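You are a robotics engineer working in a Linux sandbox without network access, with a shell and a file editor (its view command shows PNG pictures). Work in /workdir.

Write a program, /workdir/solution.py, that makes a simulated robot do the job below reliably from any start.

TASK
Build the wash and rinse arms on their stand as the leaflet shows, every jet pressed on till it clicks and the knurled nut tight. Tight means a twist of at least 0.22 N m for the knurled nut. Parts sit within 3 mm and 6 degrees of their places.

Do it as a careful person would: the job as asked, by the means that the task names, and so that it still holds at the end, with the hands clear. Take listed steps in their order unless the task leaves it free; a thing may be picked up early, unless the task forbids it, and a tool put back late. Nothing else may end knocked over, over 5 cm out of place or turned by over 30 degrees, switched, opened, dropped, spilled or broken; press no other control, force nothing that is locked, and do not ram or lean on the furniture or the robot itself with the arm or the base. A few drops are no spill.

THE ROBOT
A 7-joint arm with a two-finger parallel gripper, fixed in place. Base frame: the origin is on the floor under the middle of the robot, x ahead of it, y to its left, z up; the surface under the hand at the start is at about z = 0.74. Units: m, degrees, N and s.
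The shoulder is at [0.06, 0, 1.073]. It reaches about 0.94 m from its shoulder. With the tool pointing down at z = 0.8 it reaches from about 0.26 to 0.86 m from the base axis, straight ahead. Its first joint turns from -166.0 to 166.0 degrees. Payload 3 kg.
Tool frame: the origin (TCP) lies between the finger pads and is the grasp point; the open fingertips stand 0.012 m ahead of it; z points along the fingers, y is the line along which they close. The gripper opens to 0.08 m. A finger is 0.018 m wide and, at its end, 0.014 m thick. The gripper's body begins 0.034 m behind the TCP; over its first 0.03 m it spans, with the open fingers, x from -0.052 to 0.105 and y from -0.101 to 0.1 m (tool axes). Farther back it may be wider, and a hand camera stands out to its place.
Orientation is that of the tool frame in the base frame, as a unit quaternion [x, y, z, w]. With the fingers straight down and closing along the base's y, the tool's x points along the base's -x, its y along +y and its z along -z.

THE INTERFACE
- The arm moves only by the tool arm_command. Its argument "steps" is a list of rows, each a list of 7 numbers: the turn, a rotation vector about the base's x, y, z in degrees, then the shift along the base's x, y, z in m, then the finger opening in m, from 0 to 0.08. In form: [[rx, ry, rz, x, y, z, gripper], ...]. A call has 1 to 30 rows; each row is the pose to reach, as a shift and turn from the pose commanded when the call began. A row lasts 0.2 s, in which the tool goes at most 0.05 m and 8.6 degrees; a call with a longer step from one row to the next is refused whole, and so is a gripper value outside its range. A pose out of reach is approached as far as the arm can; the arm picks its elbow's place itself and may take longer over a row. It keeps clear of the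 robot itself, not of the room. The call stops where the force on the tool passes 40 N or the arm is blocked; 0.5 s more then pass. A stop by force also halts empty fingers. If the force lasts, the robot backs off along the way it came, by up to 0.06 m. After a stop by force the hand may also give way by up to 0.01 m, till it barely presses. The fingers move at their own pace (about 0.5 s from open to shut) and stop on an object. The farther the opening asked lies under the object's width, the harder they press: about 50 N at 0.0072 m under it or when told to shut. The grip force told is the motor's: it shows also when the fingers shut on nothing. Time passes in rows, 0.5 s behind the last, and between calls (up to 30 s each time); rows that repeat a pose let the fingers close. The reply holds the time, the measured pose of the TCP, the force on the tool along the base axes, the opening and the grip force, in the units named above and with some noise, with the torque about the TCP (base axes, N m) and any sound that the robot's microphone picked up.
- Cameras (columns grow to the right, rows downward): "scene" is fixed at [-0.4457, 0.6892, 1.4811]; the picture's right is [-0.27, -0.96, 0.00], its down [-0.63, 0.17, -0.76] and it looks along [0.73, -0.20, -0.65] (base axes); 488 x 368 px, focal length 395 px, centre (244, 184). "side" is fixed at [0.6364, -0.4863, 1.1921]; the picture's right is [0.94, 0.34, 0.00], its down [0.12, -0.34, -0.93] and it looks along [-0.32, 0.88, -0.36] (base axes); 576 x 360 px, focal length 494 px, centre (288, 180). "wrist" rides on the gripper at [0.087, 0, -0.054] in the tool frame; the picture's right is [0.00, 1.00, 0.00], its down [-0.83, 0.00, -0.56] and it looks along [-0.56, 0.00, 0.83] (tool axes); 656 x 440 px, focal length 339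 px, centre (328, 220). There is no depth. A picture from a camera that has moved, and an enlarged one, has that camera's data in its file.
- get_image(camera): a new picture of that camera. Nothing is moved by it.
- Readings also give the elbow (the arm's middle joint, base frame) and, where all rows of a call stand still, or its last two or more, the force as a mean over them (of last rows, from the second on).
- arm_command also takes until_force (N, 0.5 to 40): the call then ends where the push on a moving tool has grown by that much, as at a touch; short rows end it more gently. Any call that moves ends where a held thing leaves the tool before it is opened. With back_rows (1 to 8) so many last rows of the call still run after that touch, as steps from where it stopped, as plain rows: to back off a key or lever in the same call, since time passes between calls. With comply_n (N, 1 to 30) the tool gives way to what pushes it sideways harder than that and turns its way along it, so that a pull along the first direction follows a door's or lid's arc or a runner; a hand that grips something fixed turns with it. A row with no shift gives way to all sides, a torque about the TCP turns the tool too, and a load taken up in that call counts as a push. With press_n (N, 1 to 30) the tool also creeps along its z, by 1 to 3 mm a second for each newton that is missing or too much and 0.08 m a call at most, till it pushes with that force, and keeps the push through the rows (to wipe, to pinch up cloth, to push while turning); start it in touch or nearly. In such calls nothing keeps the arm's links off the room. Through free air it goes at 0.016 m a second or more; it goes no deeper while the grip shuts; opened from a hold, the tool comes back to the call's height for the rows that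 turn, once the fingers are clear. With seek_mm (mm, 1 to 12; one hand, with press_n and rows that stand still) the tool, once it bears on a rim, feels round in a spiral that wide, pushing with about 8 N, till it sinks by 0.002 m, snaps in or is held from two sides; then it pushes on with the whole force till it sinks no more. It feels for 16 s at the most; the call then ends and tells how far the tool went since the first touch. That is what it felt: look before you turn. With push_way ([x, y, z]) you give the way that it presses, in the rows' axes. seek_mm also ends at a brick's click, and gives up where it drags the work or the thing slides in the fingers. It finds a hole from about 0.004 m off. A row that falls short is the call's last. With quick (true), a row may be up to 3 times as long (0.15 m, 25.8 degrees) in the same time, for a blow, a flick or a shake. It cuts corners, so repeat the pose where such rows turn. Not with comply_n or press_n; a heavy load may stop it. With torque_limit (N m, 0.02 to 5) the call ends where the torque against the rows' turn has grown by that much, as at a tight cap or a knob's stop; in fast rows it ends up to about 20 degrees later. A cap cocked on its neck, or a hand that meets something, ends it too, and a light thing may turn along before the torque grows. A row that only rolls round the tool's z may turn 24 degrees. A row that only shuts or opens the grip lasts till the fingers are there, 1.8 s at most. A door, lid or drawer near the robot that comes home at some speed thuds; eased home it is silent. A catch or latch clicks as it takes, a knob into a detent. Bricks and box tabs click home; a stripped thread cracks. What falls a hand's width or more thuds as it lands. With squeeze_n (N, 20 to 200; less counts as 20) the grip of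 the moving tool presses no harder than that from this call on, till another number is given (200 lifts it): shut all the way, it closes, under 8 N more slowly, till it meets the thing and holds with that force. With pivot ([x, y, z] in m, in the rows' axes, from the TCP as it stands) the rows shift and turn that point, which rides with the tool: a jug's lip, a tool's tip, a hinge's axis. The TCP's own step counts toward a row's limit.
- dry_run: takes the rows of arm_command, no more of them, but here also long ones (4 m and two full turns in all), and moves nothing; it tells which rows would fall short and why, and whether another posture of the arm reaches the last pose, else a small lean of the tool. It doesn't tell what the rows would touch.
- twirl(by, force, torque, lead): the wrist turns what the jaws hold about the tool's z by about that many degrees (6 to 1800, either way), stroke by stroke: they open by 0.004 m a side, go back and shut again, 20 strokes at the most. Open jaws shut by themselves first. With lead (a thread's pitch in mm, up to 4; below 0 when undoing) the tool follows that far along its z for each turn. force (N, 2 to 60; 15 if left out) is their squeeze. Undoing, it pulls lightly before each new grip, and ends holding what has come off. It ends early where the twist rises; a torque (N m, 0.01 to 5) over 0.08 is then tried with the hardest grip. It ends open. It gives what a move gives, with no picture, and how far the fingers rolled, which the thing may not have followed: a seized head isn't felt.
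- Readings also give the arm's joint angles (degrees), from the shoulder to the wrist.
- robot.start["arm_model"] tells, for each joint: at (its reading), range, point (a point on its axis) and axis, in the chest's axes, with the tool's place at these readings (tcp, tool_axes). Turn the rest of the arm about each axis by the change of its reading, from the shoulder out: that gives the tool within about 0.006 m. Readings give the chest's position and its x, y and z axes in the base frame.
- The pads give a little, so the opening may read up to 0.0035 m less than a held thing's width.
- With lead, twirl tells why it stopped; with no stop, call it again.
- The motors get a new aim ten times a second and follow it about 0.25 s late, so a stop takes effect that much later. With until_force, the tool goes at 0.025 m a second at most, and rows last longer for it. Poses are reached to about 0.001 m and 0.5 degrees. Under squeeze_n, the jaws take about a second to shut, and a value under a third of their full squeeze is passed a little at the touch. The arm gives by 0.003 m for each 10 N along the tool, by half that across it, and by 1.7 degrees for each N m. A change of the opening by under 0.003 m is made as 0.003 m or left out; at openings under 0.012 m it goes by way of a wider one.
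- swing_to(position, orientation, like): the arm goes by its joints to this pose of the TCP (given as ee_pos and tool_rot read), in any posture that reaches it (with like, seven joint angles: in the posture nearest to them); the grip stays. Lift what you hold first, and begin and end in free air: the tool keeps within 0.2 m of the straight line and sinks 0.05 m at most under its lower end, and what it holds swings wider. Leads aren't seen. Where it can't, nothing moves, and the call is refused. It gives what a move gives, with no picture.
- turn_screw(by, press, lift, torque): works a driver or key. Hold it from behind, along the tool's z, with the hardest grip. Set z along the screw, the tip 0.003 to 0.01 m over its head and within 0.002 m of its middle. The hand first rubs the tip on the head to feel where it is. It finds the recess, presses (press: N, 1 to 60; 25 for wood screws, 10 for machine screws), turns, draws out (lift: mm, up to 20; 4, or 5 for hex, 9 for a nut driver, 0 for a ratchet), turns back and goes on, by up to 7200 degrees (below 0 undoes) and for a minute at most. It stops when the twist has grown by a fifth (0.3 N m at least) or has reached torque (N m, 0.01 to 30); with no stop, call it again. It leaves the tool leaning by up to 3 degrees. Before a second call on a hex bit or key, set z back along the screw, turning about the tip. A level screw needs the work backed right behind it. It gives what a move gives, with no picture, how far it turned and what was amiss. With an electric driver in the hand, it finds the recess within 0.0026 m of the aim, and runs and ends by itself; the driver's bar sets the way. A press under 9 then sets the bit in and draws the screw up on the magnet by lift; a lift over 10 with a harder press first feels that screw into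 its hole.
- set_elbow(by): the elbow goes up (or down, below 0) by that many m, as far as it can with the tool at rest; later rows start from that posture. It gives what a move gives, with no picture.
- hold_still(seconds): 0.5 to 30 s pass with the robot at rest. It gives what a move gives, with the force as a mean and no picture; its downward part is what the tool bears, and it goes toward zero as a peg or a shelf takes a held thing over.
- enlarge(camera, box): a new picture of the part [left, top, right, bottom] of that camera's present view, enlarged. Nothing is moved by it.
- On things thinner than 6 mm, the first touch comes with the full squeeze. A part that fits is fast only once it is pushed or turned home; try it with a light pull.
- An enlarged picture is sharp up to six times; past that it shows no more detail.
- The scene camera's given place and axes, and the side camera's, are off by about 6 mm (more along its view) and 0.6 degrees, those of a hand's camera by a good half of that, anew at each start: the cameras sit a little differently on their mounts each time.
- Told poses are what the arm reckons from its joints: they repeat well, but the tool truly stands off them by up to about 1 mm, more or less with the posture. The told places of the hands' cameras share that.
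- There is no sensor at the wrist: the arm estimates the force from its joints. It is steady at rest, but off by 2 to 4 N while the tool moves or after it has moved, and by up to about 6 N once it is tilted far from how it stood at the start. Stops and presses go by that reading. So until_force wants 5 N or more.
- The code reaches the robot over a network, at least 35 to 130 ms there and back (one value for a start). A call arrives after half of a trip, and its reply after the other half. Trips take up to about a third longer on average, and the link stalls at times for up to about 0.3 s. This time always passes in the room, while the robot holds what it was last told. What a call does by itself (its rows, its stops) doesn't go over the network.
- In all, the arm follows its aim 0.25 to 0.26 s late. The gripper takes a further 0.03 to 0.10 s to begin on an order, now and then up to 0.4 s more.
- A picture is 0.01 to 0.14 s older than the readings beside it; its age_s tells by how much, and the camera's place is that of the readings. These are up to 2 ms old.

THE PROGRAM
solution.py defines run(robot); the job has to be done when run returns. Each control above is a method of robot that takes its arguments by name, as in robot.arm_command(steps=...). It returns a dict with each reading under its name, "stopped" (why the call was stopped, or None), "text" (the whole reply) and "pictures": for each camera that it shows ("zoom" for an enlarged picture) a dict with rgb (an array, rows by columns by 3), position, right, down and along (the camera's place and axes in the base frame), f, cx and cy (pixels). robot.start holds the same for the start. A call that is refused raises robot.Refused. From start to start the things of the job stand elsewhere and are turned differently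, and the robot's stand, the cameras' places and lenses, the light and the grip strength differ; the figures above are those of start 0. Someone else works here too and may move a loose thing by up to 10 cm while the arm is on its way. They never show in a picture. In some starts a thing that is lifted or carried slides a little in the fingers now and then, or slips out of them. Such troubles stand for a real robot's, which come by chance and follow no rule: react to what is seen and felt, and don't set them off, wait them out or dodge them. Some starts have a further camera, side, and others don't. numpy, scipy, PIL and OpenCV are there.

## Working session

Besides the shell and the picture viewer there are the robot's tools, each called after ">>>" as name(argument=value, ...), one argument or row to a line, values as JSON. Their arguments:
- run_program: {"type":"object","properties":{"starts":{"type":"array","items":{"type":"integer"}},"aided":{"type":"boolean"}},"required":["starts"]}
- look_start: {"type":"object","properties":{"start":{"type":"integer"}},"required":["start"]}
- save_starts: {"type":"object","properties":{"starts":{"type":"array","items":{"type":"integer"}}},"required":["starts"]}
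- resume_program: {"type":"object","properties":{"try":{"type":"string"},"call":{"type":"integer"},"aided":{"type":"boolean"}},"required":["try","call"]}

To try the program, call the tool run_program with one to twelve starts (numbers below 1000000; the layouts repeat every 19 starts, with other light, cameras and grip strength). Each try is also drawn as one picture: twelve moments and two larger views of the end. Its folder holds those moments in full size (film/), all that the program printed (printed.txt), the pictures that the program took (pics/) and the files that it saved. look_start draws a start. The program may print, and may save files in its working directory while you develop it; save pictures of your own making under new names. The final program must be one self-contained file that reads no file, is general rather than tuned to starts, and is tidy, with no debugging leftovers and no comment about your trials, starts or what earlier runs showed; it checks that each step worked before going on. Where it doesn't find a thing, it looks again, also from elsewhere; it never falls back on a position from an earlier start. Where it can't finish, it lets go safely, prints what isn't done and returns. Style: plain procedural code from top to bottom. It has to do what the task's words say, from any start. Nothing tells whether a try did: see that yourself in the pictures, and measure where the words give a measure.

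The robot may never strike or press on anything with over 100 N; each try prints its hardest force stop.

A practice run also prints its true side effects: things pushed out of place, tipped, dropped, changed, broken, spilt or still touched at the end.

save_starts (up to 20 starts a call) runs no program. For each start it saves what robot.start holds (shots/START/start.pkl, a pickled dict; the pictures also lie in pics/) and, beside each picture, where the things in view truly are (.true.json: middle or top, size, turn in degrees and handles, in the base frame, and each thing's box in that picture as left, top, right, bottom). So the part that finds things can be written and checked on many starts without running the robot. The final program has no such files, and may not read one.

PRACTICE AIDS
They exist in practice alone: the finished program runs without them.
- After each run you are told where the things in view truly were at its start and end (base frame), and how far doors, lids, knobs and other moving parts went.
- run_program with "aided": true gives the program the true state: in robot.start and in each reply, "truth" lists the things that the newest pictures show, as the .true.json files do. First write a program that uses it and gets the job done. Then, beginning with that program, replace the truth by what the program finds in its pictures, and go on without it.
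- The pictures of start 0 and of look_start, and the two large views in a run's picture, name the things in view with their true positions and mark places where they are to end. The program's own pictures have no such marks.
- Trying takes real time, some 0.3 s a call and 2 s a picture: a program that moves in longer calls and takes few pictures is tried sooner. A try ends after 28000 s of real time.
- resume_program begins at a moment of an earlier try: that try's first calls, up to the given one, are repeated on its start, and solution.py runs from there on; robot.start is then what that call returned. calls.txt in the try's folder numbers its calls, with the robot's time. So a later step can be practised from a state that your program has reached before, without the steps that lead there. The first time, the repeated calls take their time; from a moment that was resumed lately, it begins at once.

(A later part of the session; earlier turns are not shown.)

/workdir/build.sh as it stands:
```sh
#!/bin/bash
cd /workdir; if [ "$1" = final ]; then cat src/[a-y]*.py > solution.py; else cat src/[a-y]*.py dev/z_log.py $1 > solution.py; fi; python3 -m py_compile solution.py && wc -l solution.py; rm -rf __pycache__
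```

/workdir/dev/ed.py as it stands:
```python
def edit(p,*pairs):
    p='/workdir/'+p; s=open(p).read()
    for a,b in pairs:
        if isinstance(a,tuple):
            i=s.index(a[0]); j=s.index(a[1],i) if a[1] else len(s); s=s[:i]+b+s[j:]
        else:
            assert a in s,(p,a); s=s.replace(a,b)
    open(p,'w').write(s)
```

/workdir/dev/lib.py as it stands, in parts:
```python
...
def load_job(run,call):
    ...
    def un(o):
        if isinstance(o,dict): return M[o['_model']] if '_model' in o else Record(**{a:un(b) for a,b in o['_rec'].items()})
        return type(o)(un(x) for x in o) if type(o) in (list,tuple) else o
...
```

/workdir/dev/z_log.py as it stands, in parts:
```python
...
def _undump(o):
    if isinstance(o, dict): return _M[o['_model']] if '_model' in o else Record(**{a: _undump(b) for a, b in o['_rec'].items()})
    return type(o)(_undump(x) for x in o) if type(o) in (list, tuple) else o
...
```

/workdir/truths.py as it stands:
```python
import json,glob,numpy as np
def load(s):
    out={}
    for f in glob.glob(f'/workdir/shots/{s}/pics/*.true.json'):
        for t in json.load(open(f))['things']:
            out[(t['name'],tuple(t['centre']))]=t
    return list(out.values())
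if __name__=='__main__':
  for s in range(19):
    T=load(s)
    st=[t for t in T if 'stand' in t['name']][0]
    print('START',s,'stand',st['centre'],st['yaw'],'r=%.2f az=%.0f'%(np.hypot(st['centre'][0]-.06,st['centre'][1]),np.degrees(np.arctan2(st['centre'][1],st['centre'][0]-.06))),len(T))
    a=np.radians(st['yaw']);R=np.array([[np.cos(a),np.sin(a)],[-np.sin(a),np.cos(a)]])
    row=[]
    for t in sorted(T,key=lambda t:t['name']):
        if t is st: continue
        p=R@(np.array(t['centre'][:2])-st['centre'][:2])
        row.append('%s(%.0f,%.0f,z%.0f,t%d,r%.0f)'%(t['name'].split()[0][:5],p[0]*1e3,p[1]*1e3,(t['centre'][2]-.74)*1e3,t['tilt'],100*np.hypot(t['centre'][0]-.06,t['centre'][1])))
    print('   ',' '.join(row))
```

View /workdir/tmp/m.png

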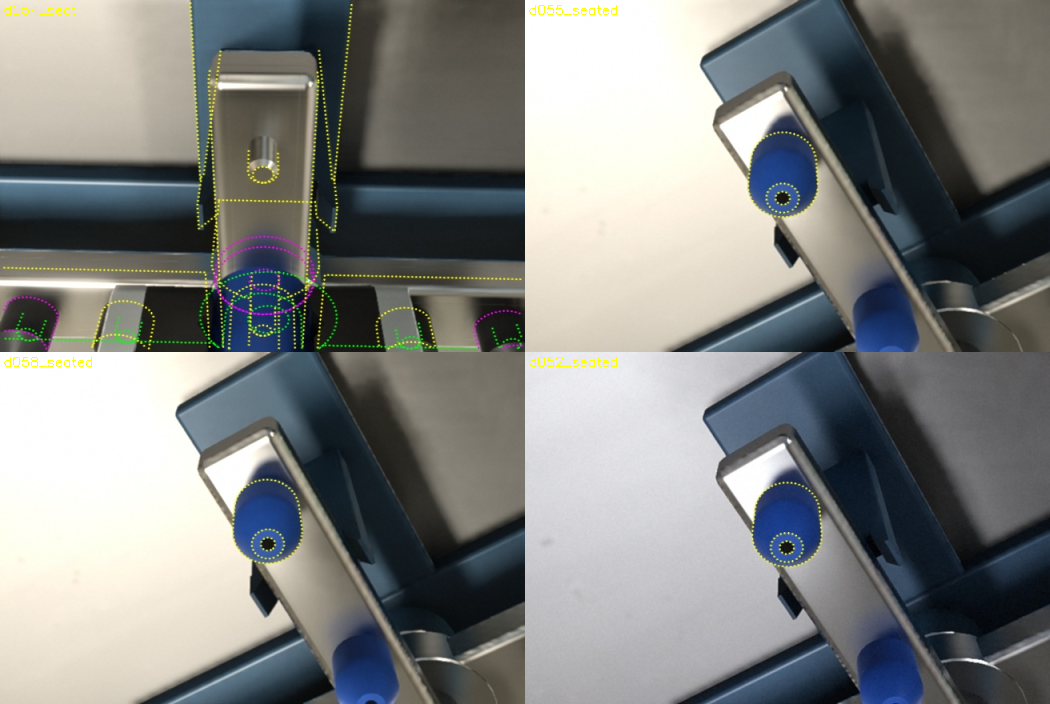

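```bash
cd /workdir && sed -i "s/if isinstance(o,dict): return M\[o\['_model'\]\] if '_model' in o else Record/if isinstance(o,dict) and '_model' in o: return M[o['_model']]\n        if isinstance(o,dict) and '_rec' in o: return Record/" dev/lib.py && python3 - <<'E'
import sys; sys.path.insert(0,'/workdir/dev')
from ed import edit
edit('dev/z_log.py',("    if isinstance(o, dict): return _M","    if isinstance(o, dict) and ('_model' in o or '_rec' in o): return _M"))
E
for d in runs/023*; do echo -n "$d: "; awk '/STEP/{s=$4} / press /{printf "%s:%s ", s, $(NF-1)}' $d/log.txt; echo; done; grep -h -B12 " press .* 3[0-9]/" runs/023*/log.txt | grep -e " press " -e "threaded" -e release | cut -c1-130; for d in runs/023*; do awk '/ picked /{h=1} / release |left the fingers/{h=0} / swing /{n++; if(h)m++} END{printf "%d/%d ", m,n}' $d/log.txt; done
```

```text
runs/023_start0: 3:17/0 4:20/3 5:20/2 6:20/3 7:12/2 8:17/2 9:22/2 10:19/3 13:17/3 14:14/1 15:19/5 16:34/6 
runs/023_start11: 3:17/2 4:12/4 5:20/2 6:21/1 7:11/0 8:20/2 9:21/2 10:19/3 13:25/2 14:13/1 15:24/3 16:12/2 
runs/023_start16: 3:8/2 4:19/2 5:22/5 6:14/3 7:9/1 8:22/4 9:19/3 10:16/3 13:13/1 14:16/2 15:14/2 16:36/4 
runs/023_start4: 3:16/2 4:9/4 5:15/4 6:22/5 7:24/2 8:11/4 9:13/1 10:25/5 13:18/3 14:25/2 15:16/2 16:33/8 
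runs/023_start7: 3:23/5 4:9/3 5:13/5 6:13/4 7:10/3 
runs/023_start9: 3:9/3 4:17/4 5:14/4 6:8/2 7:12/3 8:11/3 9:22/4 10:18/4 13:18/2 14:10/3 15:23/3 16:34/8 
756  1079  release z24.4 [0.0, 0.2, 1.9] [ 38.  41. -12. 110. -10.  68. -19.]
779  1110  threaded at [0. 0.] yaw [-137.2   -0.3    0.6]
780  1112  release z101.5 [0.0, -0.3, 3.0] [ 43.  11.  20. 147. -10.  23.  29.]
796  1135  press 2/2 9/3 12/5 17/7 23/8 30/6 33/7 34/6 34/6
855  1177  release z24.7 [1.3, -0.6, -1.0] [ 22.  45.  -2.  99. -26.  64. -30.]
879  1208  threaded at [ 0. -0.] yaw [-130.6   -0.4    0.2]
880  1210  release z100.9 [1.2, -1.0, 1.3] [ 19.  11.  21. 146. -10.  23.  -1.]
898  1235  press -1/1 6/2 12/4 16/6 21/5 28/5 31/6 34/5 33/3 36/4 36/4
272   370  press 4/0 10/3 17/5 22/5 25/4
297   400  threaded at [0. 0.] yaw [179.5   0.3  -0.3]
298   402  release z65.8 [0.1, -0.1, 9.6] [ 90.  28. -11. 125.  12.  28.  71.]
311   421  press 2/2 8/0 14/1 21/3 24/2 32/5
384   517  press 3/0 9/2 13/1 18/4
410   553  threaded at [0. 0.] yaw [-179.7    0.2   -0.2]
411   555  release z65.8 [-0.3, -0.6, 10.2] [ 83.  26.   3. 127.  -2.  26.  87.]
424   574  press 2/1 8/2 12/2 19/4 25/5 30/6
733  1022  release z24.5 [-0.3, 0.7, 1.4] [ 50.  70.   0.  49. -14.  92. -21.]
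756  1055  threaded at [0. 0.] yaw [-90.3  -0.4   0. ]
757  1057  release z100.9 [-0.6, 0.6, 3.0] [ 42.  15.  23. 141. -14.  25. -13.]
772  1078  press 3/2 9/3 13/6 18/8 24/9 31/10 33/8 35/8
776  1110  release z25.3 [0.0, 0.4, 0.6] [ -12.   30.   30.  137.   94.   15. -151.]
801  1144  threaded at [-0.  0.] yaw [-137.5   -0.8    1. ]
802  1146  release z100.9 [3.0, -0.7, -1.1] [ 20.  14.  33. 145. -21.  24.  30.]
814  1162  press 2/1 11/2 16/3 23/3 30/6
835  1190  release z24.3 [2.0, -1.6, 1.9] [-17.  41.  29. 135. -21.  -9. -34.]
861  1224  threaded at [0. 0.] yaw [-137.4   -0.6    0.9]
862  1226  release z101.6 [2.5, -0.3, -0.3] [ 14.   8.  41. 154. -17.  20.  29.]
876  1246  press -2/3 7/3 13/5 17/5 25/6 34/8 33/6
6/9 3/9 4/9 0/5 3/21 6/19 
```

```bash
cd /workdir && ls && wc -l src/*.py && cat src/a_geometry.py src/b_shapes.py
```

```text
build.sh
dev
mont.py
montage.py
pics
resume.sh
runs
shots
show.sh
solution.py
src
start0
tmp
truths.py
   96 src/a_geometry.py
  139 src/b_shapes.py
  259 src/c_pictures.py
  254 src/d_arm.py
  164 src/e_scene.py
  212 src/f_parts.py
  199 src/g_handling.py
  212 src/h_assembly.py
   43 src/y_main.py
 1578 total
"""Builds the wash and rinse arms on their stand, in the order of the leaflet.

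Lengths are millimetres and angles degrees. A pose is a 4 x 4 matrix in the robot's base frame.
Things are found by matching models of them to the edges in the wrist camera's pictures.
"""
import cv2
import numpy as np
from scipy.optimize import least_squares
from scipy.spatial import ConvexHull
from scipy.spatial.transform import Rotation

inv, norm = np.linalg.inv, np.linalg.norm


class Record:
    """A bag of named values."""

    def __init__(self, **values):
        vars(self).update(values)


class Setback(Exception):
    """An attempt went wrong in a way that a new attempt may mend."""


# ---------------------------------------------------------------- poses

def frame(position=(0, 0, 0), rotation=np.eye(3)):
    pose = np.eye(4)
    pose[:3, :3], pose[:3, 3] = rotation, position
    return pose


def shift(x=0, y=0, z=0):
    return frame((x, y, z))


def spin(axis, angle):
    return frame(rotation=turn(angle * np.eye(3)["xyz".index(axis)]))


def turn(vector):
    return cv2.Rodrigues(np.radians(np.array(vector, float)))[0]


def carry(pose, points):
    return np.asarray(points) @ pose[:3, :3].T + pose[:3, 3]


def unit(vectors):
    return vectors / np.maximum(norm(vectors, axis=-1, keepdims=True), 1e-12)


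def nudge(pose, change):
    """The pose shifted by change[:3] and turned about its own origin by change[3:]."""
    return frame(pose[:3, 3] + change[:3], turn(change[3:]) @ pose[:3, :3])


def difference(pose, other):
    """The change that nudges the other pose onto this one."""
    rotation = Rotation.from_matrix(pose[:3, :3] @ other[:3, :3].T)
    return np.r_[pose[:3, 3] - other[:3, 3], rotation.as_rotvec(degrees=True)]


def heading(vector):
    return np.degrees(np.arctan2(vector[1], vector[0]))


def lean(pose):
    """How far a part's axis is off the vertical."""
    return np.degrees(np.arccos(np.clip(pose[2, 2], -1, 1)))


def level(pose):
    return frame(pose[:3, 3]) @ spin("z", heading(pose[:3, 0]))


def raised(pose, height):
    return shift(z=height) @ pose


def wrap(angle):
    return (angle + 180) % 360 - 180


def pointing(position, yaw, tilt=0, roll=0):
    """A tool pose with the camera towards yaw. A positive tilt raises the camera's side."""
    return frame(position) @ spin("z", yaw) @ spin("y", -tilt) @ spin("x", 180 + roll)


def attitude(tool):
    """The yaw, tilt and roll of a tool pose."""
    upright = Rotation.from_matrix(tool[:3, :3] * [1, -1, -1])
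    return upright.as_euler("ZYX", degrees=True) * [1, -1, 1]


# ---------------------------------------------------------------- models

def ring(radius, z, x=0, corners=32):
    angles = np.arange(corners) * 2 * np.pi / corners
    return np.c_[x + radius * np.cos(angles), radius * np.sin(angles), np.full(corners, z)]


def lathe(profile, x=0, corners=32):
    return np.vstack([ring(radius, z, x, corners) for radius, z in profile])


def grid(xs, ys, zs):
    return np.array([[x, y, z] for x in xs for y in ys for z in zs], float)


def thinned(solid):
    """A solid with fewer corners, if it has many."""
    return solid[::1 + len(solid) // 60]


def faces(points):
    return np.unique(ConvexHull(points).equations.round(5), axis=0)


def shape(solids, lines=(), floor=-np.inf, **facts):
    """Convex solids, and closed lines that show from above (1), from below (-1) or always (0).

    Outlines under the floor are not looked for.
    """
    return Record(solids=solids, faces=[faces(solid) for solid in solids], lines=lines, floor=floor, **facts)


def placed(model, pose):
    return [carry(pose, solid) for solid in model.solids]


def stand_shape():
    solids = [grid((-144.5, 144.5), (-24.65, 24.65), (-12, 12)),
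              grid((-24.65, 24.65), (-119.6, 119.6), (-12, 12)),
              lathe([(19.9, 12), (19.9, 28.6), (18.5, 30)]),
              lathe([(4.95, 30), (4.95, 101.6)]), lathe([(4, 101.6), (4, 104)])]
    for end in (1, -1):
        low, tall = end * np.array([127.05, 134.3]), end * np.array([76.13, 83.85])
        solids += [grid(low, (-20.85, 20.85), (12, 34.7)), grid((-15.6, 15.6), tall, (12, 72.9))]
        for side in (1, -1):
            solids.append(np.array([[x, side * y, z] for x in low for y, z in
                                    ((17, 34.7), (17, 39.75), (20.95, 44.6), (20.95, 34.7))]))
            solids.append(np.array([[side * x, y, z] for y in tall for x, z in
                                    ((12, 72.9), (12, 77.9), (16.1, 82.6), (16.1, 72.9))]))
    return shape([solid - (0, 0, 0.5) for solid in solids], floor=11.4)


def finger_marks(width):
    """The edges of the pads, in the tool frame."""
    lines = []
    for side in (1, -1):
        for ends in ([(8.7, 9.43, -5), (8.7, 9.43, 10)], [(8.5, 2, 10.15), (8.5, 8, 10.15)],
                     [(-7, 8.01, -5.65), (7, 8.01, -5.65)]):
            lines.append(((np.array(ends) + [0, width / 2, 0]) * [1, side, 1], 0))
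    return shape([], lines)


def round_shape(name, colour, profile, rings, **facts):
    """A turned part, with its origin in its middle. Rests are the leans at which it can lie."""
    radii, heights = np.transpose(profile)
    flank = heights[radii == radii.max()]
    return shape([lathe(profile)], [(ring(radius, z), side) for radius, z, side in rings], name=name,
                 tint=TINTS[colour], radius=radii.max(), half=heights.max(), flank=flank, **facts)


def jet_shape(colour, radius, socket, creased):
    rings = [(radius, -9.5, -1), (socket, -9.5, -1), (3.5, 9.5, 1), (1.55, 9.5, 1)]
    return round_shape(colour + " jet", colour, [(radius, -9.5), (radius, 3.4), (3.5, 9.5)],
                       rings + [(radius, 3.4, 0)] * creased, family="jet", rests=(0, 90, 127, 180), depth=7.5)


def collar_shape(name, colour, radius, half, chamfer, **facts):
    profile = [(radius - 0.45, -half), (radius, 0.45 - half), (radius, half - 0.45), (radius - 0.45, half)]
    rings = [(r, side * z, side) for r, z in (profile[-1], (5.5, half - chamfer)) for side in (1, -1)]
    return round_shape(name, colour, profile, rings, family="collar", **facts)


def nut_shape():
    rings = [(16.7, 8, 1), (5.4, 7.2, 1), (16.7, -3, -1), (11, -8, -1), (5.4, -7.2, -1)]
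    return round_shape("nut", "brass", [(11, -8), (17, -2.7), (17, 7.6), (16.7, 8)], rings,
                       family="nut", rests=(0, 20, 90, 180), depth=4)


def arm_shape(name, length, side, half, hub, nipples, stub):
    """A bar with rounded edges, a hub and nipples. Its rim is its outline from above."""
    bar = [grid((-length, length), (3 - side - y, side - 3 + y), (3 - half - z, half - 3 + z))
           for y, z in ((3, 0), (2.6, 1.5), (1.5, 2.6), (0, 3))]
    solids = [np.vstack(bar), lathe([(hub, -half), (hub, half - 0.5), (hub - 0.5, half)])]
    rings = [ring(hub - 0.5, half), ring(7, half), ring(5.5, half - 1.5)]
    for x in np.r_[nipples, np.negative(nipples)]:
        solids.append(lathe([(stub, half), (stub, half + 7.1), (stub - 0.9, half + 8)], x, 16))
        rings.append(ring(stub - 0.9, half + 8, x, 16))
    neck = np.arcsin((side - 0.7) / hub)
    arc = hub * np.exp(1j * np.linspace(neck, np.pi - neck, 9))
    edge = np.vstack([[length, side - 0.7], np.c_[arc.real, arc.imag], [-length, side - 0.7]])
    return shape(solids, [(line, 1) for line in rings], floor=0, name=name, family="arm", radius=side + 0.5,
                 half=half, hub=hub, flank=(3 - half, half - 3), depth=7.5,
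                 rim=np.c_[np.vstack([edge, -edge]), np.full(2 * len(edge), half)])


# Brightness, red less green and blue less green, as logarithms against the table; then their spread.
TINTS = {"red": ((-0.9, 1.0, -0.05), (0.6, 0.35, 0.3)), "blue": ((-0.35, -0.45, 0.55), (0.6, 0.25, 0.2)),
         "brass": ((-0.1, 0.2, -0.75), (0.7, 0.18, 0.28)), "black": ((-1.4, -0.05, 0), (0.5, 0.25, 0.2)),
         "white": ((0.7, 0, -0.03), (0.25, 0.12, 0.12)), "grey": ((-0.45, 0, 0.03), (0.55, 0.12, 0.12))}

TABLE = 740  # about; the calibration measures it
SPINDLE_TOP = 103.7
UPRIGHT = 555  # how far out the hand is aloft when the upper arm stands upright and can untwist
PRESS = 36  # N, the most that a jet gets at first
TORQUE = 0.32  # N m
SLANT = 25  # how far off its axis a part may be held when it's put on
# Where to try a bore that doesn't go on at once: along and across the wrist camera's line of sight.
OFFSETS = ((0, 0), (1.1, 0), (-1.1, 0), (0, 1), (0, -1), (2.2, 0), (-2.2, 0), (1.3, 1.3), (-1.3, -1.3),
           (1.3, -1.3), (-1.3, 1.3))

STAND = stand_shape()
MAT = shape([grid((-99.3, 99.3), (-169.2, 169.2), (-12, 8))], floor=7.9)
LEAFLET = shape([carry(shift(z=5.5) @ spin("x", -29.6), grid((-210.5, 210.5), (0, 3), (0, 297)))])
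PEDESTAL = shape([lathe([(10, -10), (10, -2.5)])])
WASHER = collar_shape("washer", "white", 18, 2.5, 0.9, rests=(0, 20), depth=6)
BUSH = collar_shape("bush", "grey", 13, 11, 1.45, rests=(0, 25, 90), depth=8)
NUT = nut_shape()
BLACK_JET, RED_JET = jet_shape("black", 9, 4.3, True), jet_shape("red", 9, 4.3, True)
BLUE_JET = jet_shape("blue", 7.75, 3.3, False)
LONG_ARM = arm_shape("long arm", 160, 15.1, 8, 23.85, (47, 80, 113, 148), 4)
SHORT_ARM = arm_shape("short arm", 120, 10.85, 6.5, 19.3, (55, 105), 3)

# The leaflet's steps: each part, the arm that carries it (None for the stand) and its place on that.
STEPS = ([(WASHER, None, shift(z=32.5)), (LONG_ARM, None, shift(z=43))]
         + [(BLACK_JET, LONG_ARM, shift(x, 0, 17.5)) for x in (47, 80, 113, -47, -80, -113)]
         + [(RED_JET, LONG_ARM, shift(x, 0, 17.5)) for x in (148, -148)]
         + [(BUSH, None, shift(z=62)), (SHORT_ARM, None, shift(z=79.5) @ spin("z", 90))]
         + [(BLUE_JET, SHORT_ARM, shift(x, 0, 16)) for x in (55, 105, -55, -105)]
         + [(WASHER, None, shift(z=88.5)), (NUT, None, shift(z=99))])
```

```bash
cd /workdir && cat src/c_pictures.py src/d_arm.py
```

```text
# ---------------------------------------------------------------- pictures

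def make_view(picture):
    left, _, right = np.linalg.svd(np.c_[picture["right"], picture["down"], picture["along"]])
    told = frame(1000 * np.array(picture["position"]), left @ right)
    return Record(told=told, pose=told, f=picture["f"], centre=np.array([picture["cx"], picture["cy"]]),
                  rgb=picture["rgb"], blind=np.zeros(picture["rgb"].shape[:2], bool), levels={})


def place_view(job, view):
    """Works out where the tool and the wrist camera really were for a picture."""
    view.tool = nudge(view.told, job.told_error) @ inv(job.told_mount)
    view.pose = view.tool @ job.mount
    view.blind = cover(view, [carry(view.tool, finger) for finger in fingers(view.width)], 2)
    return view


def project(view, points):
    seen = (points - view.pose[:3, 3]) @ view.pose[:3, :3]
    return view.centre + view.f * seen[..., :2] / np.maximum(seen[..., 2:], 1)


def silhouette(view, points):
    return cv2.convexHull(np.clip(project(view, points), -1e4, 1e4).astype(np.float32))


def cover(view, solids, margin=0):
    """The pixels that these solids take up, grown by a margin."""
    mask = np.zeros(view.rgb.shape[:2], np.uint8)
    for solid in solids:
        cv2.fillConvexPoly(mask, silhouette(view, solid).astype(np.int32), 1)
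    return cv2.dilate(mask, np.ones((2 * margin + 1,) * 2, np.uint8)) > 0


def wrist_view(job, picture):
    view = make_view(picture)
    view.width, view.read = 1000 * job.reading["width"], tool_pose(job)
    return place_view(job, view)


def look(job, target=None, size=90):
    """A wrist picture and, given a target, an enlargement that shows size mm around it."""
    wide = wrist_view(job, job.robot.get_image(camera="wrist")["pictures"]["wrist"])
    if target is None:
        return [wide]
    whole = np.array(wide.rgb.shape[1::-1], float)
    zoom = np.clip(whole[1] * norm(target - wide.pose[:3, 3]) / (wide.f * size), 1.2, 6)
    half = whole / zoom / 2
    middle = np.clip(project(wide, target), half, whole - half)
    box = [float(side) for side in np.r_[middle - half, middle + half]]
    return [wide, wrist_view(job, job.robot.enlarge(camera="wrist", box=box)["pictures"]["zoom"])]


def softened(view, scale=1):
    """The picture shrunk by that scale and smoothed, and the slope that its grain has."""
    if scale not in view.levels:
        image = view.rgb.astype(np.float32)
        image = cv2.resize(image, None, fx=1 / scale, fy=1 / scale, interpolation=cv2.INTER_AREA)
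        image = cv2.GaussianBlur(image, (0, 0), 0.8)
        view.levels[scale] = image, np.median(norm(image[::4, 2:] - image[::4, :-2], axis=2)) / 2
    return view.levels[scale]


# ---------------------------------------------------------------- matching models to edges

def blocked(planes, points, eye):
    """Whether a convex solid lies between each point and the eye."""
    height = points @ planes[:, :3].T + planes[:, 3]
    rate = (eye - points) @ planes[:, :3].T
    crossing = -height / np.where(rate == 0, 1e-9, rate)
    return (np.where(rate < 0, crossing, 0).max(1, initial=0)
            < np.where(rate >= 0, crossing, 1).min(1, initial=1))


def outline(model, pose, view, spacing, others=()):
    """Points on the model's edges that show in the view, and the edges' normals in the picture."""
    eye = carry(inv(pose), view.pose[:3, 3])
    loops = []
    for k, solid in enumerate(model.solids):
        pixels = project(view, carry(pose, solid)).astype(np.float32)
        loops.append((solid[cv2.convexHull(pixels, returnPoints=False)[:, 0]], k))
    loops += [(line, -1) for line, side in model.lines
              if side == 0 or side * unit(eye - line.mean(0))[2] > 0.25]
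    points, normals, owners = [], [], []
    for loop, k in loops:
        loop = np.vstack([loop, loop[:1]])
        steps = np.diff(project(view, carry(pose, loop)), axis=0)
        along = np.r_[0, np.cumsum(norm(steps, axis=1))]
        stations = np.arange(spacing / 2, along[-1], max(spacing, along[-1] / 800))
        i = np.searchsorted(along, stations) - 1
        depth = np.maximum(carry(inv(view.pose) @ pose, loop)[:, 2], 1)
        near, far = (along[i + 1] - stations) / depth[i], (stations - along[i]) / depth[i + 1]
        points.append(loop[i] + (far / (near + far))[:, None] * (loop[i + 1] - loop[i]))
        normals.append(unit(steps[i]) @ [[0, -1], [1, 0]])
        owners.append(np.full(len(i), k))
    points, normals, owners = np.vstack(points), np.vstack(normals), np.concatenate(owners)
    pixels = project(view, carry(pose, points))
    shown = ((pixels > 4) & (pixels < np.array(view.rgb.shape[1::-1]) - 4)).all(1)
    shown &= points[:, 2] >= model.floor
    if model.solids:
        shown[shown] = ~view.blind[tuple(pixels[shown].astype(int).T[::-1])]
    probes = points + 0.25 * normals @ view.pose[:3, :2].T @ pose[:3, :3]
    probes += np.where(owners < 0, 2, -0.8)[:, None] * unit(eye - probes)
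    for k, planes in enumerate(model.faces):
        tested = shown & (owners != k)
        shown[tested] = ~blocked(planes, probes[tested], eye)
    for other, place in others:
        relative = inv(place) @ pose
        for planes in other.faces:
            shown[shown] = ~blocked(planes, carry(relative, probes[shown]), carry(relative, eye))
    return carry(pose, points[shown]), normals[shown]


def find_edges(image, grain, pixels, normals, reach):
    """How far along each normal the likeliest edge lies, and how distinct it is (0 to 1)."""
    steps = np.arange(-reach - 1.5, reach + 1.6, 0.5)
    tangents = normals @ [[0, 1], [-1, 0]]
    lanes = []
    for lane in (-1.5, 0, 1.5):
        at = (pixels + lane * tangents - 0.5)[:, None] + steps[:, None] * normals[:, None]
        lanes.append(cv2.remap(image, at.astype(np.float32), None, cv2.INTER_LINEAR,
                               borderMode=cv2.BORDER_REPLICATE))
    profile = sum(lanes) / 3
    slope = norm(profile[:, 4:] - profile[:, :-4], axis=2) / 2
    askew = norm(lanes[2] - lanes[0], axis=2)[:, 3:-3] / 3
    before, here, after = slope[:, :-2], slope[:, 1:-1], slope[:, 2:]
    distinct = here ** 2 / (here ** 2 + 6 * askew ** 2 + (2 * grain + 1) ** 2)
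    distinct *= (here >= before) & (here >= after)
    steps = steps[3:-3]
    merit = distinct * here ** 0.3 * np.exp(-0.8 * (steps / reach) ** 2)
    best = np.arange(len(pixels)), merit.argmax(1)
    bend = np.minimum(before + after - 2 * here, -1e-6)[best]
    return steps[best[1]] + 0.25 * np.clip((before - after)[best] / bend, -1, 1), distinct[best]


def edge_terms(model, pose, view, reach, others):
    """For each edge point: its motion with the pose, miss, distinctness, reach and weight."""
    pixel = norm(pose[:3, 3] - view.pose[:3, 3]) / view.f
    scale = 2 ** int(np.clip(np.ceil(np.log2(reach / pixel / 5)), 0, 4))
    points, normals = outline(model, pose, view, 4 * scale, others)
    if len(points) < 6:
        return np.zeros((0, 10))
    span = max(2.0, round(reach / pixel / scale))
    miss, distinct = find_edges(*softened(view, scale), project(view, points) / scale, normals, span)
    seen = carry(inv(view.pose), points)
    across = np.c_[normals, -(normals * seen[:, :2]).sum(1) / seen[:, 2]] @ view.pose[:3, :3].T
    size = scale * seen[:, 2] / view.f
    weight = min(0.25, 16 / len(points)) / (0.12 ** 2 + (0.3 * size) ** 2)
    return np.c_[across, np.radians(np.cross(points - pose[:3, 3], across)),
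                 miss * size, distinct, span * size, weight]


def fit(model, pose, views, reaches, slack, axes=np.eye(3), others=()):
    """Moves a model onto the edges within each reach in turn.

    The slack is how far the pose may be off along and about the axes. The result holds the pose,
    the share of the outline that met an edge, and how closely the edges fix the pose.
    """
    axes = np.kron(np.eye(2), axes)
    prior = axes @ np.diag(1 / np.square(slack)) @ axes.T
    moved = np.zeros(6)
    for reach in reaches:
        terms = np.vstack([np.zeros((0, 10))] + [edge_terms(model, pose, view, reach, others) for view in views])
        if not len(terms):
            return Record(pose=pose, score=0.0, firmness=prior)
        motion, (miss, distinct, span, weight) = terms[:, :6], terms[:, 6:].T
        step = np.zeros(6)
        for softness in (0.6, 0.35, 0.25):
            trust = weight * distinct / (1 + ((miss - motion @ step) / (softness * span)) ** 2)
            firmness = motion.T @ (trust[:, None] * motion) + prior
            step = np.linalg.solve(firmness, motion.T @ (trust * miss) - prior @ moved)
        moved += step
        pose = nudge(pose, step)
    met = distinct * np.exp(-((miss - motion @ step) / (0.6 * span)) ** 2)
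    return Record(pose=pose, score=np.average(met, weights=weight), firmness=firmness)


# ---------------------------------------------------------------- searching maps of the table

def make_area(origin, xs, ys, cell):
    """A map's extent: the pose of its first cell, the cell's size and the count of cells."""
    return Record(corner=origin @ shift(xs[0], ys[0]), cell=cell,
                  size=(int((xs[1] - xs[0]) / cell), int((ys[1] - ys[0]) / cell)))


def flatten(view, image, area, height):
    """An image of the view, laid out on the area at that height. What isn't seen is not a number."""
    plane = inv(view.pose) @ area.corner @ shift(z=height)
    rays = np.c_[area.cell * plane[:3, :2], plane[:3, 3]]
    lens = np.array([[view.f, 0, view.centre[0] - 0.5], [0, view.f, view.centre[1] - 0.5], [0, 0, 1]])
    image = np.array(image, np.float32)
    image[view.blind] = np.nan
    flat = cv2.warpPerspective(image, lens @ rays, area.size, borderValue=(np.nan,) * 4,
                               flags=cv2.INTER_LINEAR | cv2.WARP_INVERSE_MAP)
    depth = rays[2, 0] * np.arange(area.size[0]) + rays[2, 1] * np.arange(area.size[1])[:, None]
    flat[depth + rays[2, 2] < 20] = np.nan
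    return flat


def peaks(score, apart, count):
    """The cells (column, row) of the highest local maxima."""
    rows, columns = np.nonzero(score >= cv2.dilate(score, np.ones((apart, apart), np.uint8)))
    found = []
    for i in np.argsort(-score[rows, columns])[:20 * count]:
        if all(np.hypot(columns[i] - column, rows[i] - row) > apart / 2 for column, row in found):
            found.append((columns[i], rows[i]))
    return found[:count]


def sweep(area, maps, points, weights, yaws, count=1):
    """The level poses at which a pattern of weighted points answers the maps best."""
    half = int(norm(points, axis=1).max() / area.cell) + 2
    best = np.full(maps[0].shape, -np.inf, np.float32)
    best_yaw = np.zeros(best.shape)
    for yaw in yaws:
        cells = half + np.round(points @ spin("z", yaw)[:2, :2].T / area.cell).astype(int)
        score = 0
        for layer, weight in zip(maps, weights(yaw)):
            kernel = np.zeros((2 * half + 1,) * 2, np.float32)
            np.add.at(kernel, (cells[:, 1], cells[:, 0]), weight)
            score = score + cv2.filter2D(layer, -1, kernel, borderType=cv2.BORDER_CONSTANT)
        best_yaw[score > best] = yaw
        best = np.maximum(best, score)
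    return [(best[row, column], area.corner @ shift(column * area.cell, row * area.cell)
             @ spin("z", best_yaw[row, column])) for column, row in peaks(best, 15, count)]


def edge_maps(views, area, height):
    """The edges that the views agree on at that height, as the cosine and sine of twice their angle."""
    total = 0
    for view in views:
        dy, dx = np.gradient(flatten(view, np.log(softened(view)[0] + 20), area, height), axis=(0, 1))
        strength = (dx * dx + dy * dy).sum(2) + 0.06 ** 2
        layers = [(dx * dx - dy * dy).sum(2), (2 * dx * dy).sum(2), strength]
        total = total + np.nan_to_num(layers / strength)
    return [cv2.GaussianBlur(layer / (total[2] + 0.3), (0, 0), 1) for layer in total[:2]]


def spot_rim(views, rim, area, yaws, count):
    """The level poses at which a closed, level line follows the edges best, with a score each."""
    ends = np.roll(rim, -1, axis=0)
    pieces = [np.linspace(start, end, int(norm(end - start) / 2) + 1, endpoint=False)
              for start, end in zip(rim, ends)]
    angles = np.repeat([heading(way) + 90 for way in ends - rim], [len(piece) for piece in pieces])

    def weights(yaw):
        doubled = np.radians(2 * (angles + yaw))
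        return np.array([np.cos(doubled), np.sin(doubled)]) / len(angles)

    return sweep(area, edge_maps(views, area, rim[0, 2]), np.vstack(pieces)[:, :2], weights, yaws, count)


def mosaic(views, images, area, height):
    """The median of the views' images on the area, and zero where fewer than two of them see it."""
    layers = np.sort([flatten(view, image, area, height) for view, image in zip(views, images)], axis=0)
    count = np.isfinite(layers).sum(0, keepdims=True)
    middle = [np.take_along_axis(layers, np.maximum(count - odd, 0) // 2, 0) for odd in (0, 1)]
    return np.where(count > 1, np.mean(middle, axis=0), 0)[0]
# ---------------------------------------------------------------- the arm and the room for it

def fingers(width):
    """Each finger as two convex solids in the tool frame."""
    pad = grid((-9, 9), (0, 14.5), (-6, 12))
    root = np.vstack([grid((-9, 9), (4, 15), [-6]), grid((-11, 11), (4, 27), [-34])])
    return [(solid + [0, width / 2, 0]) * [1, side, 1] for side in (1, -1) for solid in (pad, root)]


def hand_points(width):
    """Points on the hand, each with the room that it needs as a fourth value."""
    tips = np.vstack([grid(np.linspace(-9, 9, 5), np.linspace(0, 14, 5), [12]), grid((-9, 0, 9), (0, 7, 15), (3, -6)),
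                      grid((-10, 0, 10), (4, 21), [-16]), grid((-11, 0, 11), (6, 27), [-26])])
    tips += [0, width / 2, 0]
    body = [grid(np.linspace(-19, 19, 5), np.linspace(-101, 101, 25), [-34])]
    body += [grid((-x, x), np.linspace(-101, 101, 21), [z]) for x, z in ((23, -45), (25, -58))]
    body += [grid((-x, x), np.linspace(-101, 101, 9), [z]) for x, z in ((28, -75), (32, -95))]
    body += [grid((-52, -44, -36, -28), (-16, -8, 0, 8, 16), [-46]),
             grid([-52], (-16, 0, 16), (-58, -70, -83))]
    body += [grid([x], (-12, 0, 12), [z]) for x, z in (
        (45, -88), (60, -81), (75, -75), (77, -64), (87, -57), (98, -51), (105, -61), (111, -71))]
    wrist = lathe([(50, z) for z in range(-110, -280, -40)], corners=8)
    groups = ((np.vstack([tips, tips * [1, -1, 1]]), 1), (np.vstack(body), 3), (wrist, 15))
    return np.vstack([np.c_[points, np.full(len(points), room)] for points, room in groups])


def part_points(model, pose):
    """Points on a part at that pose, each with the room that it needs as a fourth value."""
    points = np.vstack([thinned(solid) for solid in model.solids])
    points = np.vstack([points] + [model.solids[0] * (share, 1, 1) for share in np.arange(0.1, 1, 0.1)
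                                   if model.family == "arm"])
    return np.c_[carry(pose, points), np.zeros(len(points))]


def make_room(job, solids):
    """Obstacles that reach down to the floor, so that a hand clear of them can go straight up."""
    planes = [np.array([[0, 0, 1, -job.table]])]
    for solid in solids:
        hull = faces(np.vstack([solid, solid * [1, 1, 0]]))
        planes.append(np.vstack([hull[hull[:, 2] > -0.5], (0, 0, 1, -solid[:, 2].max())]))
    starts = np.cumsum([0] + [len(group) for group in planes[:-1]])
    return Record(planes=np.vstack(planes).astype(np.float32), starts=starts)


def gaps(room, pose, points):
    """How much room points (with their needs) that ride on a pose have to spare over each plane."""
    placed = np.c_[carry(pose, points[:, :3]), np.ones(len(points))].astype(np.float32)
    return room.planes @ placed.T - points[:, 3].astype(np.float32)


def clearance(room, pose, points):
    return np.maximum.reduceat(gaps(room, pose, points), room.starts, axis=0).min()


def lift_needed(room, pose, points, up):
    """How far the points have to go along a direction to be clear."""
    spare, rates = gaps(room, pose, points), np.maximum(room.planes[:, :3] @ up, 1e-4).astype(np.float32)
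    return max(0.0, float(np.minimum.reduceat(-spare / rates[:, None], room.starts, axis=0).max()))


def arm_pose(job, joints):
    """The tool's pose, and each joint's point and axis, at these joint angles."""
    arm, link, points, axes = job.arm, job.arm.chest, [], []
    for angle, point, axis in zip(joints - arm.at, arm.points, arm.axes):
        points.append(carry(link, point))
        axes.append(link[:3, :3] @ axis)
        rotation = turn(angle * axis)
        link = link @ frame(point - rotation @ point, rotation)
    return link @ arm.tool, np.array(points), np.array(axes)


def bearing(job, point):
    """The direction from the robot's shoulder to a point."""
    return heading(point - carry(job.arm.chest, job.arm.points[0]))


def solve_arm(job, tool, joints=None):
    """Joint angles for a tool pose, near those given or else with the elbow up. Or None."""
    low, high = job.arm.range.T + [[4, 4, 134, 26, 40, 8, 12], [-4, -4, -134, -6, -40, -8, -12]]
    if joints is None:
        outward, middle = bearing(job, tool[:3, 3]), job.arm.range[6].mean()
        joints = [outward, 20, 0, 105, 0, 55, middle + wrap(outward + 180 - attitude(tool)[0] - middle)]
    else:
        low, high = np.minimum(low, joints - 3), np.maximum(high, joints + 3)
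    ease, scale = np.array([1, 1, 0.1, 1, 1, 1, 1]), np.array([0.2, 0.2, 0.2, 1, 1, 1])
    for _ in range(30):
        joints = np.clip(joints, low, high)
        pose, points, axes = arm_pose(job, joints)
        error = scale * difference(tool, pose)
        if norm(error) < 0.05:
            return joints
        motion = (scale * np.c_[np.radians(np.cross(axes, pose[:3, 3] - points)), axes]).T
        step = ease * (motion.T @ np.linalg.solve(motion * ease @ motion.T + 1e-3 * np.eye(6), error))
        joints = joints + step * min(1, 25 / abs(step).max())
    return None


def reachable(job, room, tool, joints=None):
    """Joint angles for a tool pose at which the forearm is clear as well, or None."""
    joints = solve_arm(job, tool, joints)
    if joints is None:
        return None
    points = arm_pose(job, joints)[1]
    forearm = np.c_[np.linspace(points[3], points[5], 5), np.full(5, 75)]
    return joints if clearance(room, np.eye(4), forearm) > 0 else None


# ---------------------------------------------------------------- moving

def tool_pose(job):
    return frame(1000 * np.array(job.reading["ee_pos"]),
                 Rotation.from_quat(job.reading["tool_rot"]).as_matrix())


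def take_reading(job, reading):
    job.reading = reading
    job.sounds += reading.get("heard", "") + " "
    if job.held and 1000 * reading["width"] < job.held.width - 4:
        job.held = None
        raise Setback("the part left the fingers")


def follow(job, path, **options):
    """Sends the tool through the poses, a row each. Returns why it stopped early, if it did."""
    for first in range(0, len(path), 20):
        start, changes = job.aim, [difference(pose, job.aim) for pose in path[first:first + 20]]
        rows = [[float(value) for value in (*change[3:], *change[:3] / 1000, job.opening / 1000)]
                for change in changes]
        reading = job.robot.arm_command(steps=rows, **options)
        job.aim, job.reading = nudge(start, changes[-1]), reading
        stopped = reading["stopped"]
        if stopped:
            job.aim = tool_pose(job)
            if "row's line" in stopped:
                way = unit(changes[-1][:3])
                job.aim = frame(way * (way @ (job.aim - start)[:3, 3])) @ start
        take_reading(job, reading)
        if stopped:
            return stopped
    return None


def line(start, goal, stride=45):
    """Poses along a straight line."""
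    turned, way = wrap(attitude(goal) - attitude(start)), goal[:3, 3] - start[:3, 3]
    count = int(max(norm(way) / stride, (abs(turned[0]) + norm(turned[1:])) / 8.2)) + 1
    return [pointing(start[:3, 3] + share * way, *(attitude(start) + share * turned))
            for share in np.arange(1, count + 1) / count]


def glide(job, path):
    """A move through free air."""
    stopped = follow(job, path)
    if stopped:
        raise Setback(stopped)


def move(job, goal, stride=20):
    glide(job, line(job.aim, goal, stride) + [goal])


def touch(job, goal, force=8, stride=2):
    """A slow, straight move that ends at a touch. Tells whether it met something."""
    return follow(job, line(job.aim, goal, stride), until_force=force) is not None


def set_opening(job, opening):
    job.opening = float(np.clip(opening, 0, 80))
    follow(job, [job.aim] * 3)


def at_height(pose, z):
    return raised(pose, z - pose[2, 3])


def route(job, start, goal):
    """A free path for the hand and what it holds: straight, or else up, across and down. Or None."""
    canopy = carry(job.stand, lathe([(210, 0), (210, 106)], corners=12))
    rooms = make_room(job, obstacles(job)), make_room(job, [canopy])
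    points = hand_points(job.opening)
    if job.held:
        points = np.vstack([hand_points(job.held.width), part_points(job.held.model, job.held.pose)])
    for z in np.r_[0, np.arange(min(start[2, 3], goal[2, 3]), job.table + 360, 20)]:
        first, last = (at_height(end, max(z, end[2, 3])) for end in (start, goal))
        if all(clearance(room, pose, points) > 8 for pose in line(last, first, 15) + [last] for room in rooms):
            legs = (start, first), (first, last), (last, goal)
            return sum((line(*leg) for leg in legs if not np.allclose(*leg)), []) + [goal] * 2
    return None


def passable(job, path, joints=None):
    """Whether there is a path, and the arm can follow it from these joint angles."""
    room = make_room(job, obstacles(job))
    for pose in path or ():
        joints = reachable(job, room, pose, joints)
        if joints is None:
            return False
    return bool(path)


def aloft(job, tool, radius=610):
    """A pose high over the table, where the arm may swing freely."""
    shoulder = carry(job.arm.chest, job.arm.points[0])
    outward = shift(*shoulder[:2], job.table + 340) @ spin("z", bearing(job, tool[:3, 3]))
    return pointing(carry(outward, (radius, 0, 0)), attitude(tool)[0])


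def accessible(job, goal):
    above = aloft(job, goal)
    return (solve_arm(job, goal) is not None and solve_arm(job, above) is not None
            and passable(job, route(job, above, goal)))


def swing(job, tool):
    """Goes to a pose by the joints, into the posture with the elbow up. Tells whether it could."""
    joints = solve_arm(job, tool)
    if joints is None:
        return False
    try:
        if abs(job.reading["joint angles"][2]) > 30:
            take_reading(job, job.robot.set_elbow(by=0.3))
        reading = job.robot.swing_to(position=(tool[:3, 3] / 1000).tolist(), like=joints.tolist(),
                                     orientation=Rotation.from_matrix(tool[:3, :3]).as_quat().tolist())
    except job.robot.Refused:
        return False
    job.reading = reading
    job.aim = tool_pose(job) if reading["stopped"] else tool
    take_reading(job, reading)
    if reading["stopped"]:
        raise Setback(reading["stopped"])
    return True


def direct_route(job, goal):
    """A route that the arm can follow from where it is, with the wrist turning the short way. Or None."""
    joints, (low, high) = np.array(job.reading["joint angles"], float), job.arm.range[6]
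    yaws = [attitude(tool)[0] - bearing(job, tool[:3, 3]) for tool in (job.aim, goal)]
    path = route(job, job.aim, goal) if low < joints[6] - wrap(yaws[1] - yaws[0]) < high else None
    return path if passable(job, path, joints) else None


def travel(job, goal):
    """Takes the hand to a pose by a free way, if need be by a swing aloft. Tells whether it could."""
    if solve_arm(job, goal) is None:
        return False
    path = direct_route(job, goal)
    if (path is None or abs(job.reading["joint angles"][2]) > 55) and accessible(job, goal):
        away = route(job, job.aim, aloft(job, job.aim, UPRIGHT))
        if away:
            glide(job, away)
            path = route(job, job.aim, goal) if swing(job, aloft(job, goal)) else direct_route(job, goal)
    if path:
        glide(job, path)
    return bool(path)
```

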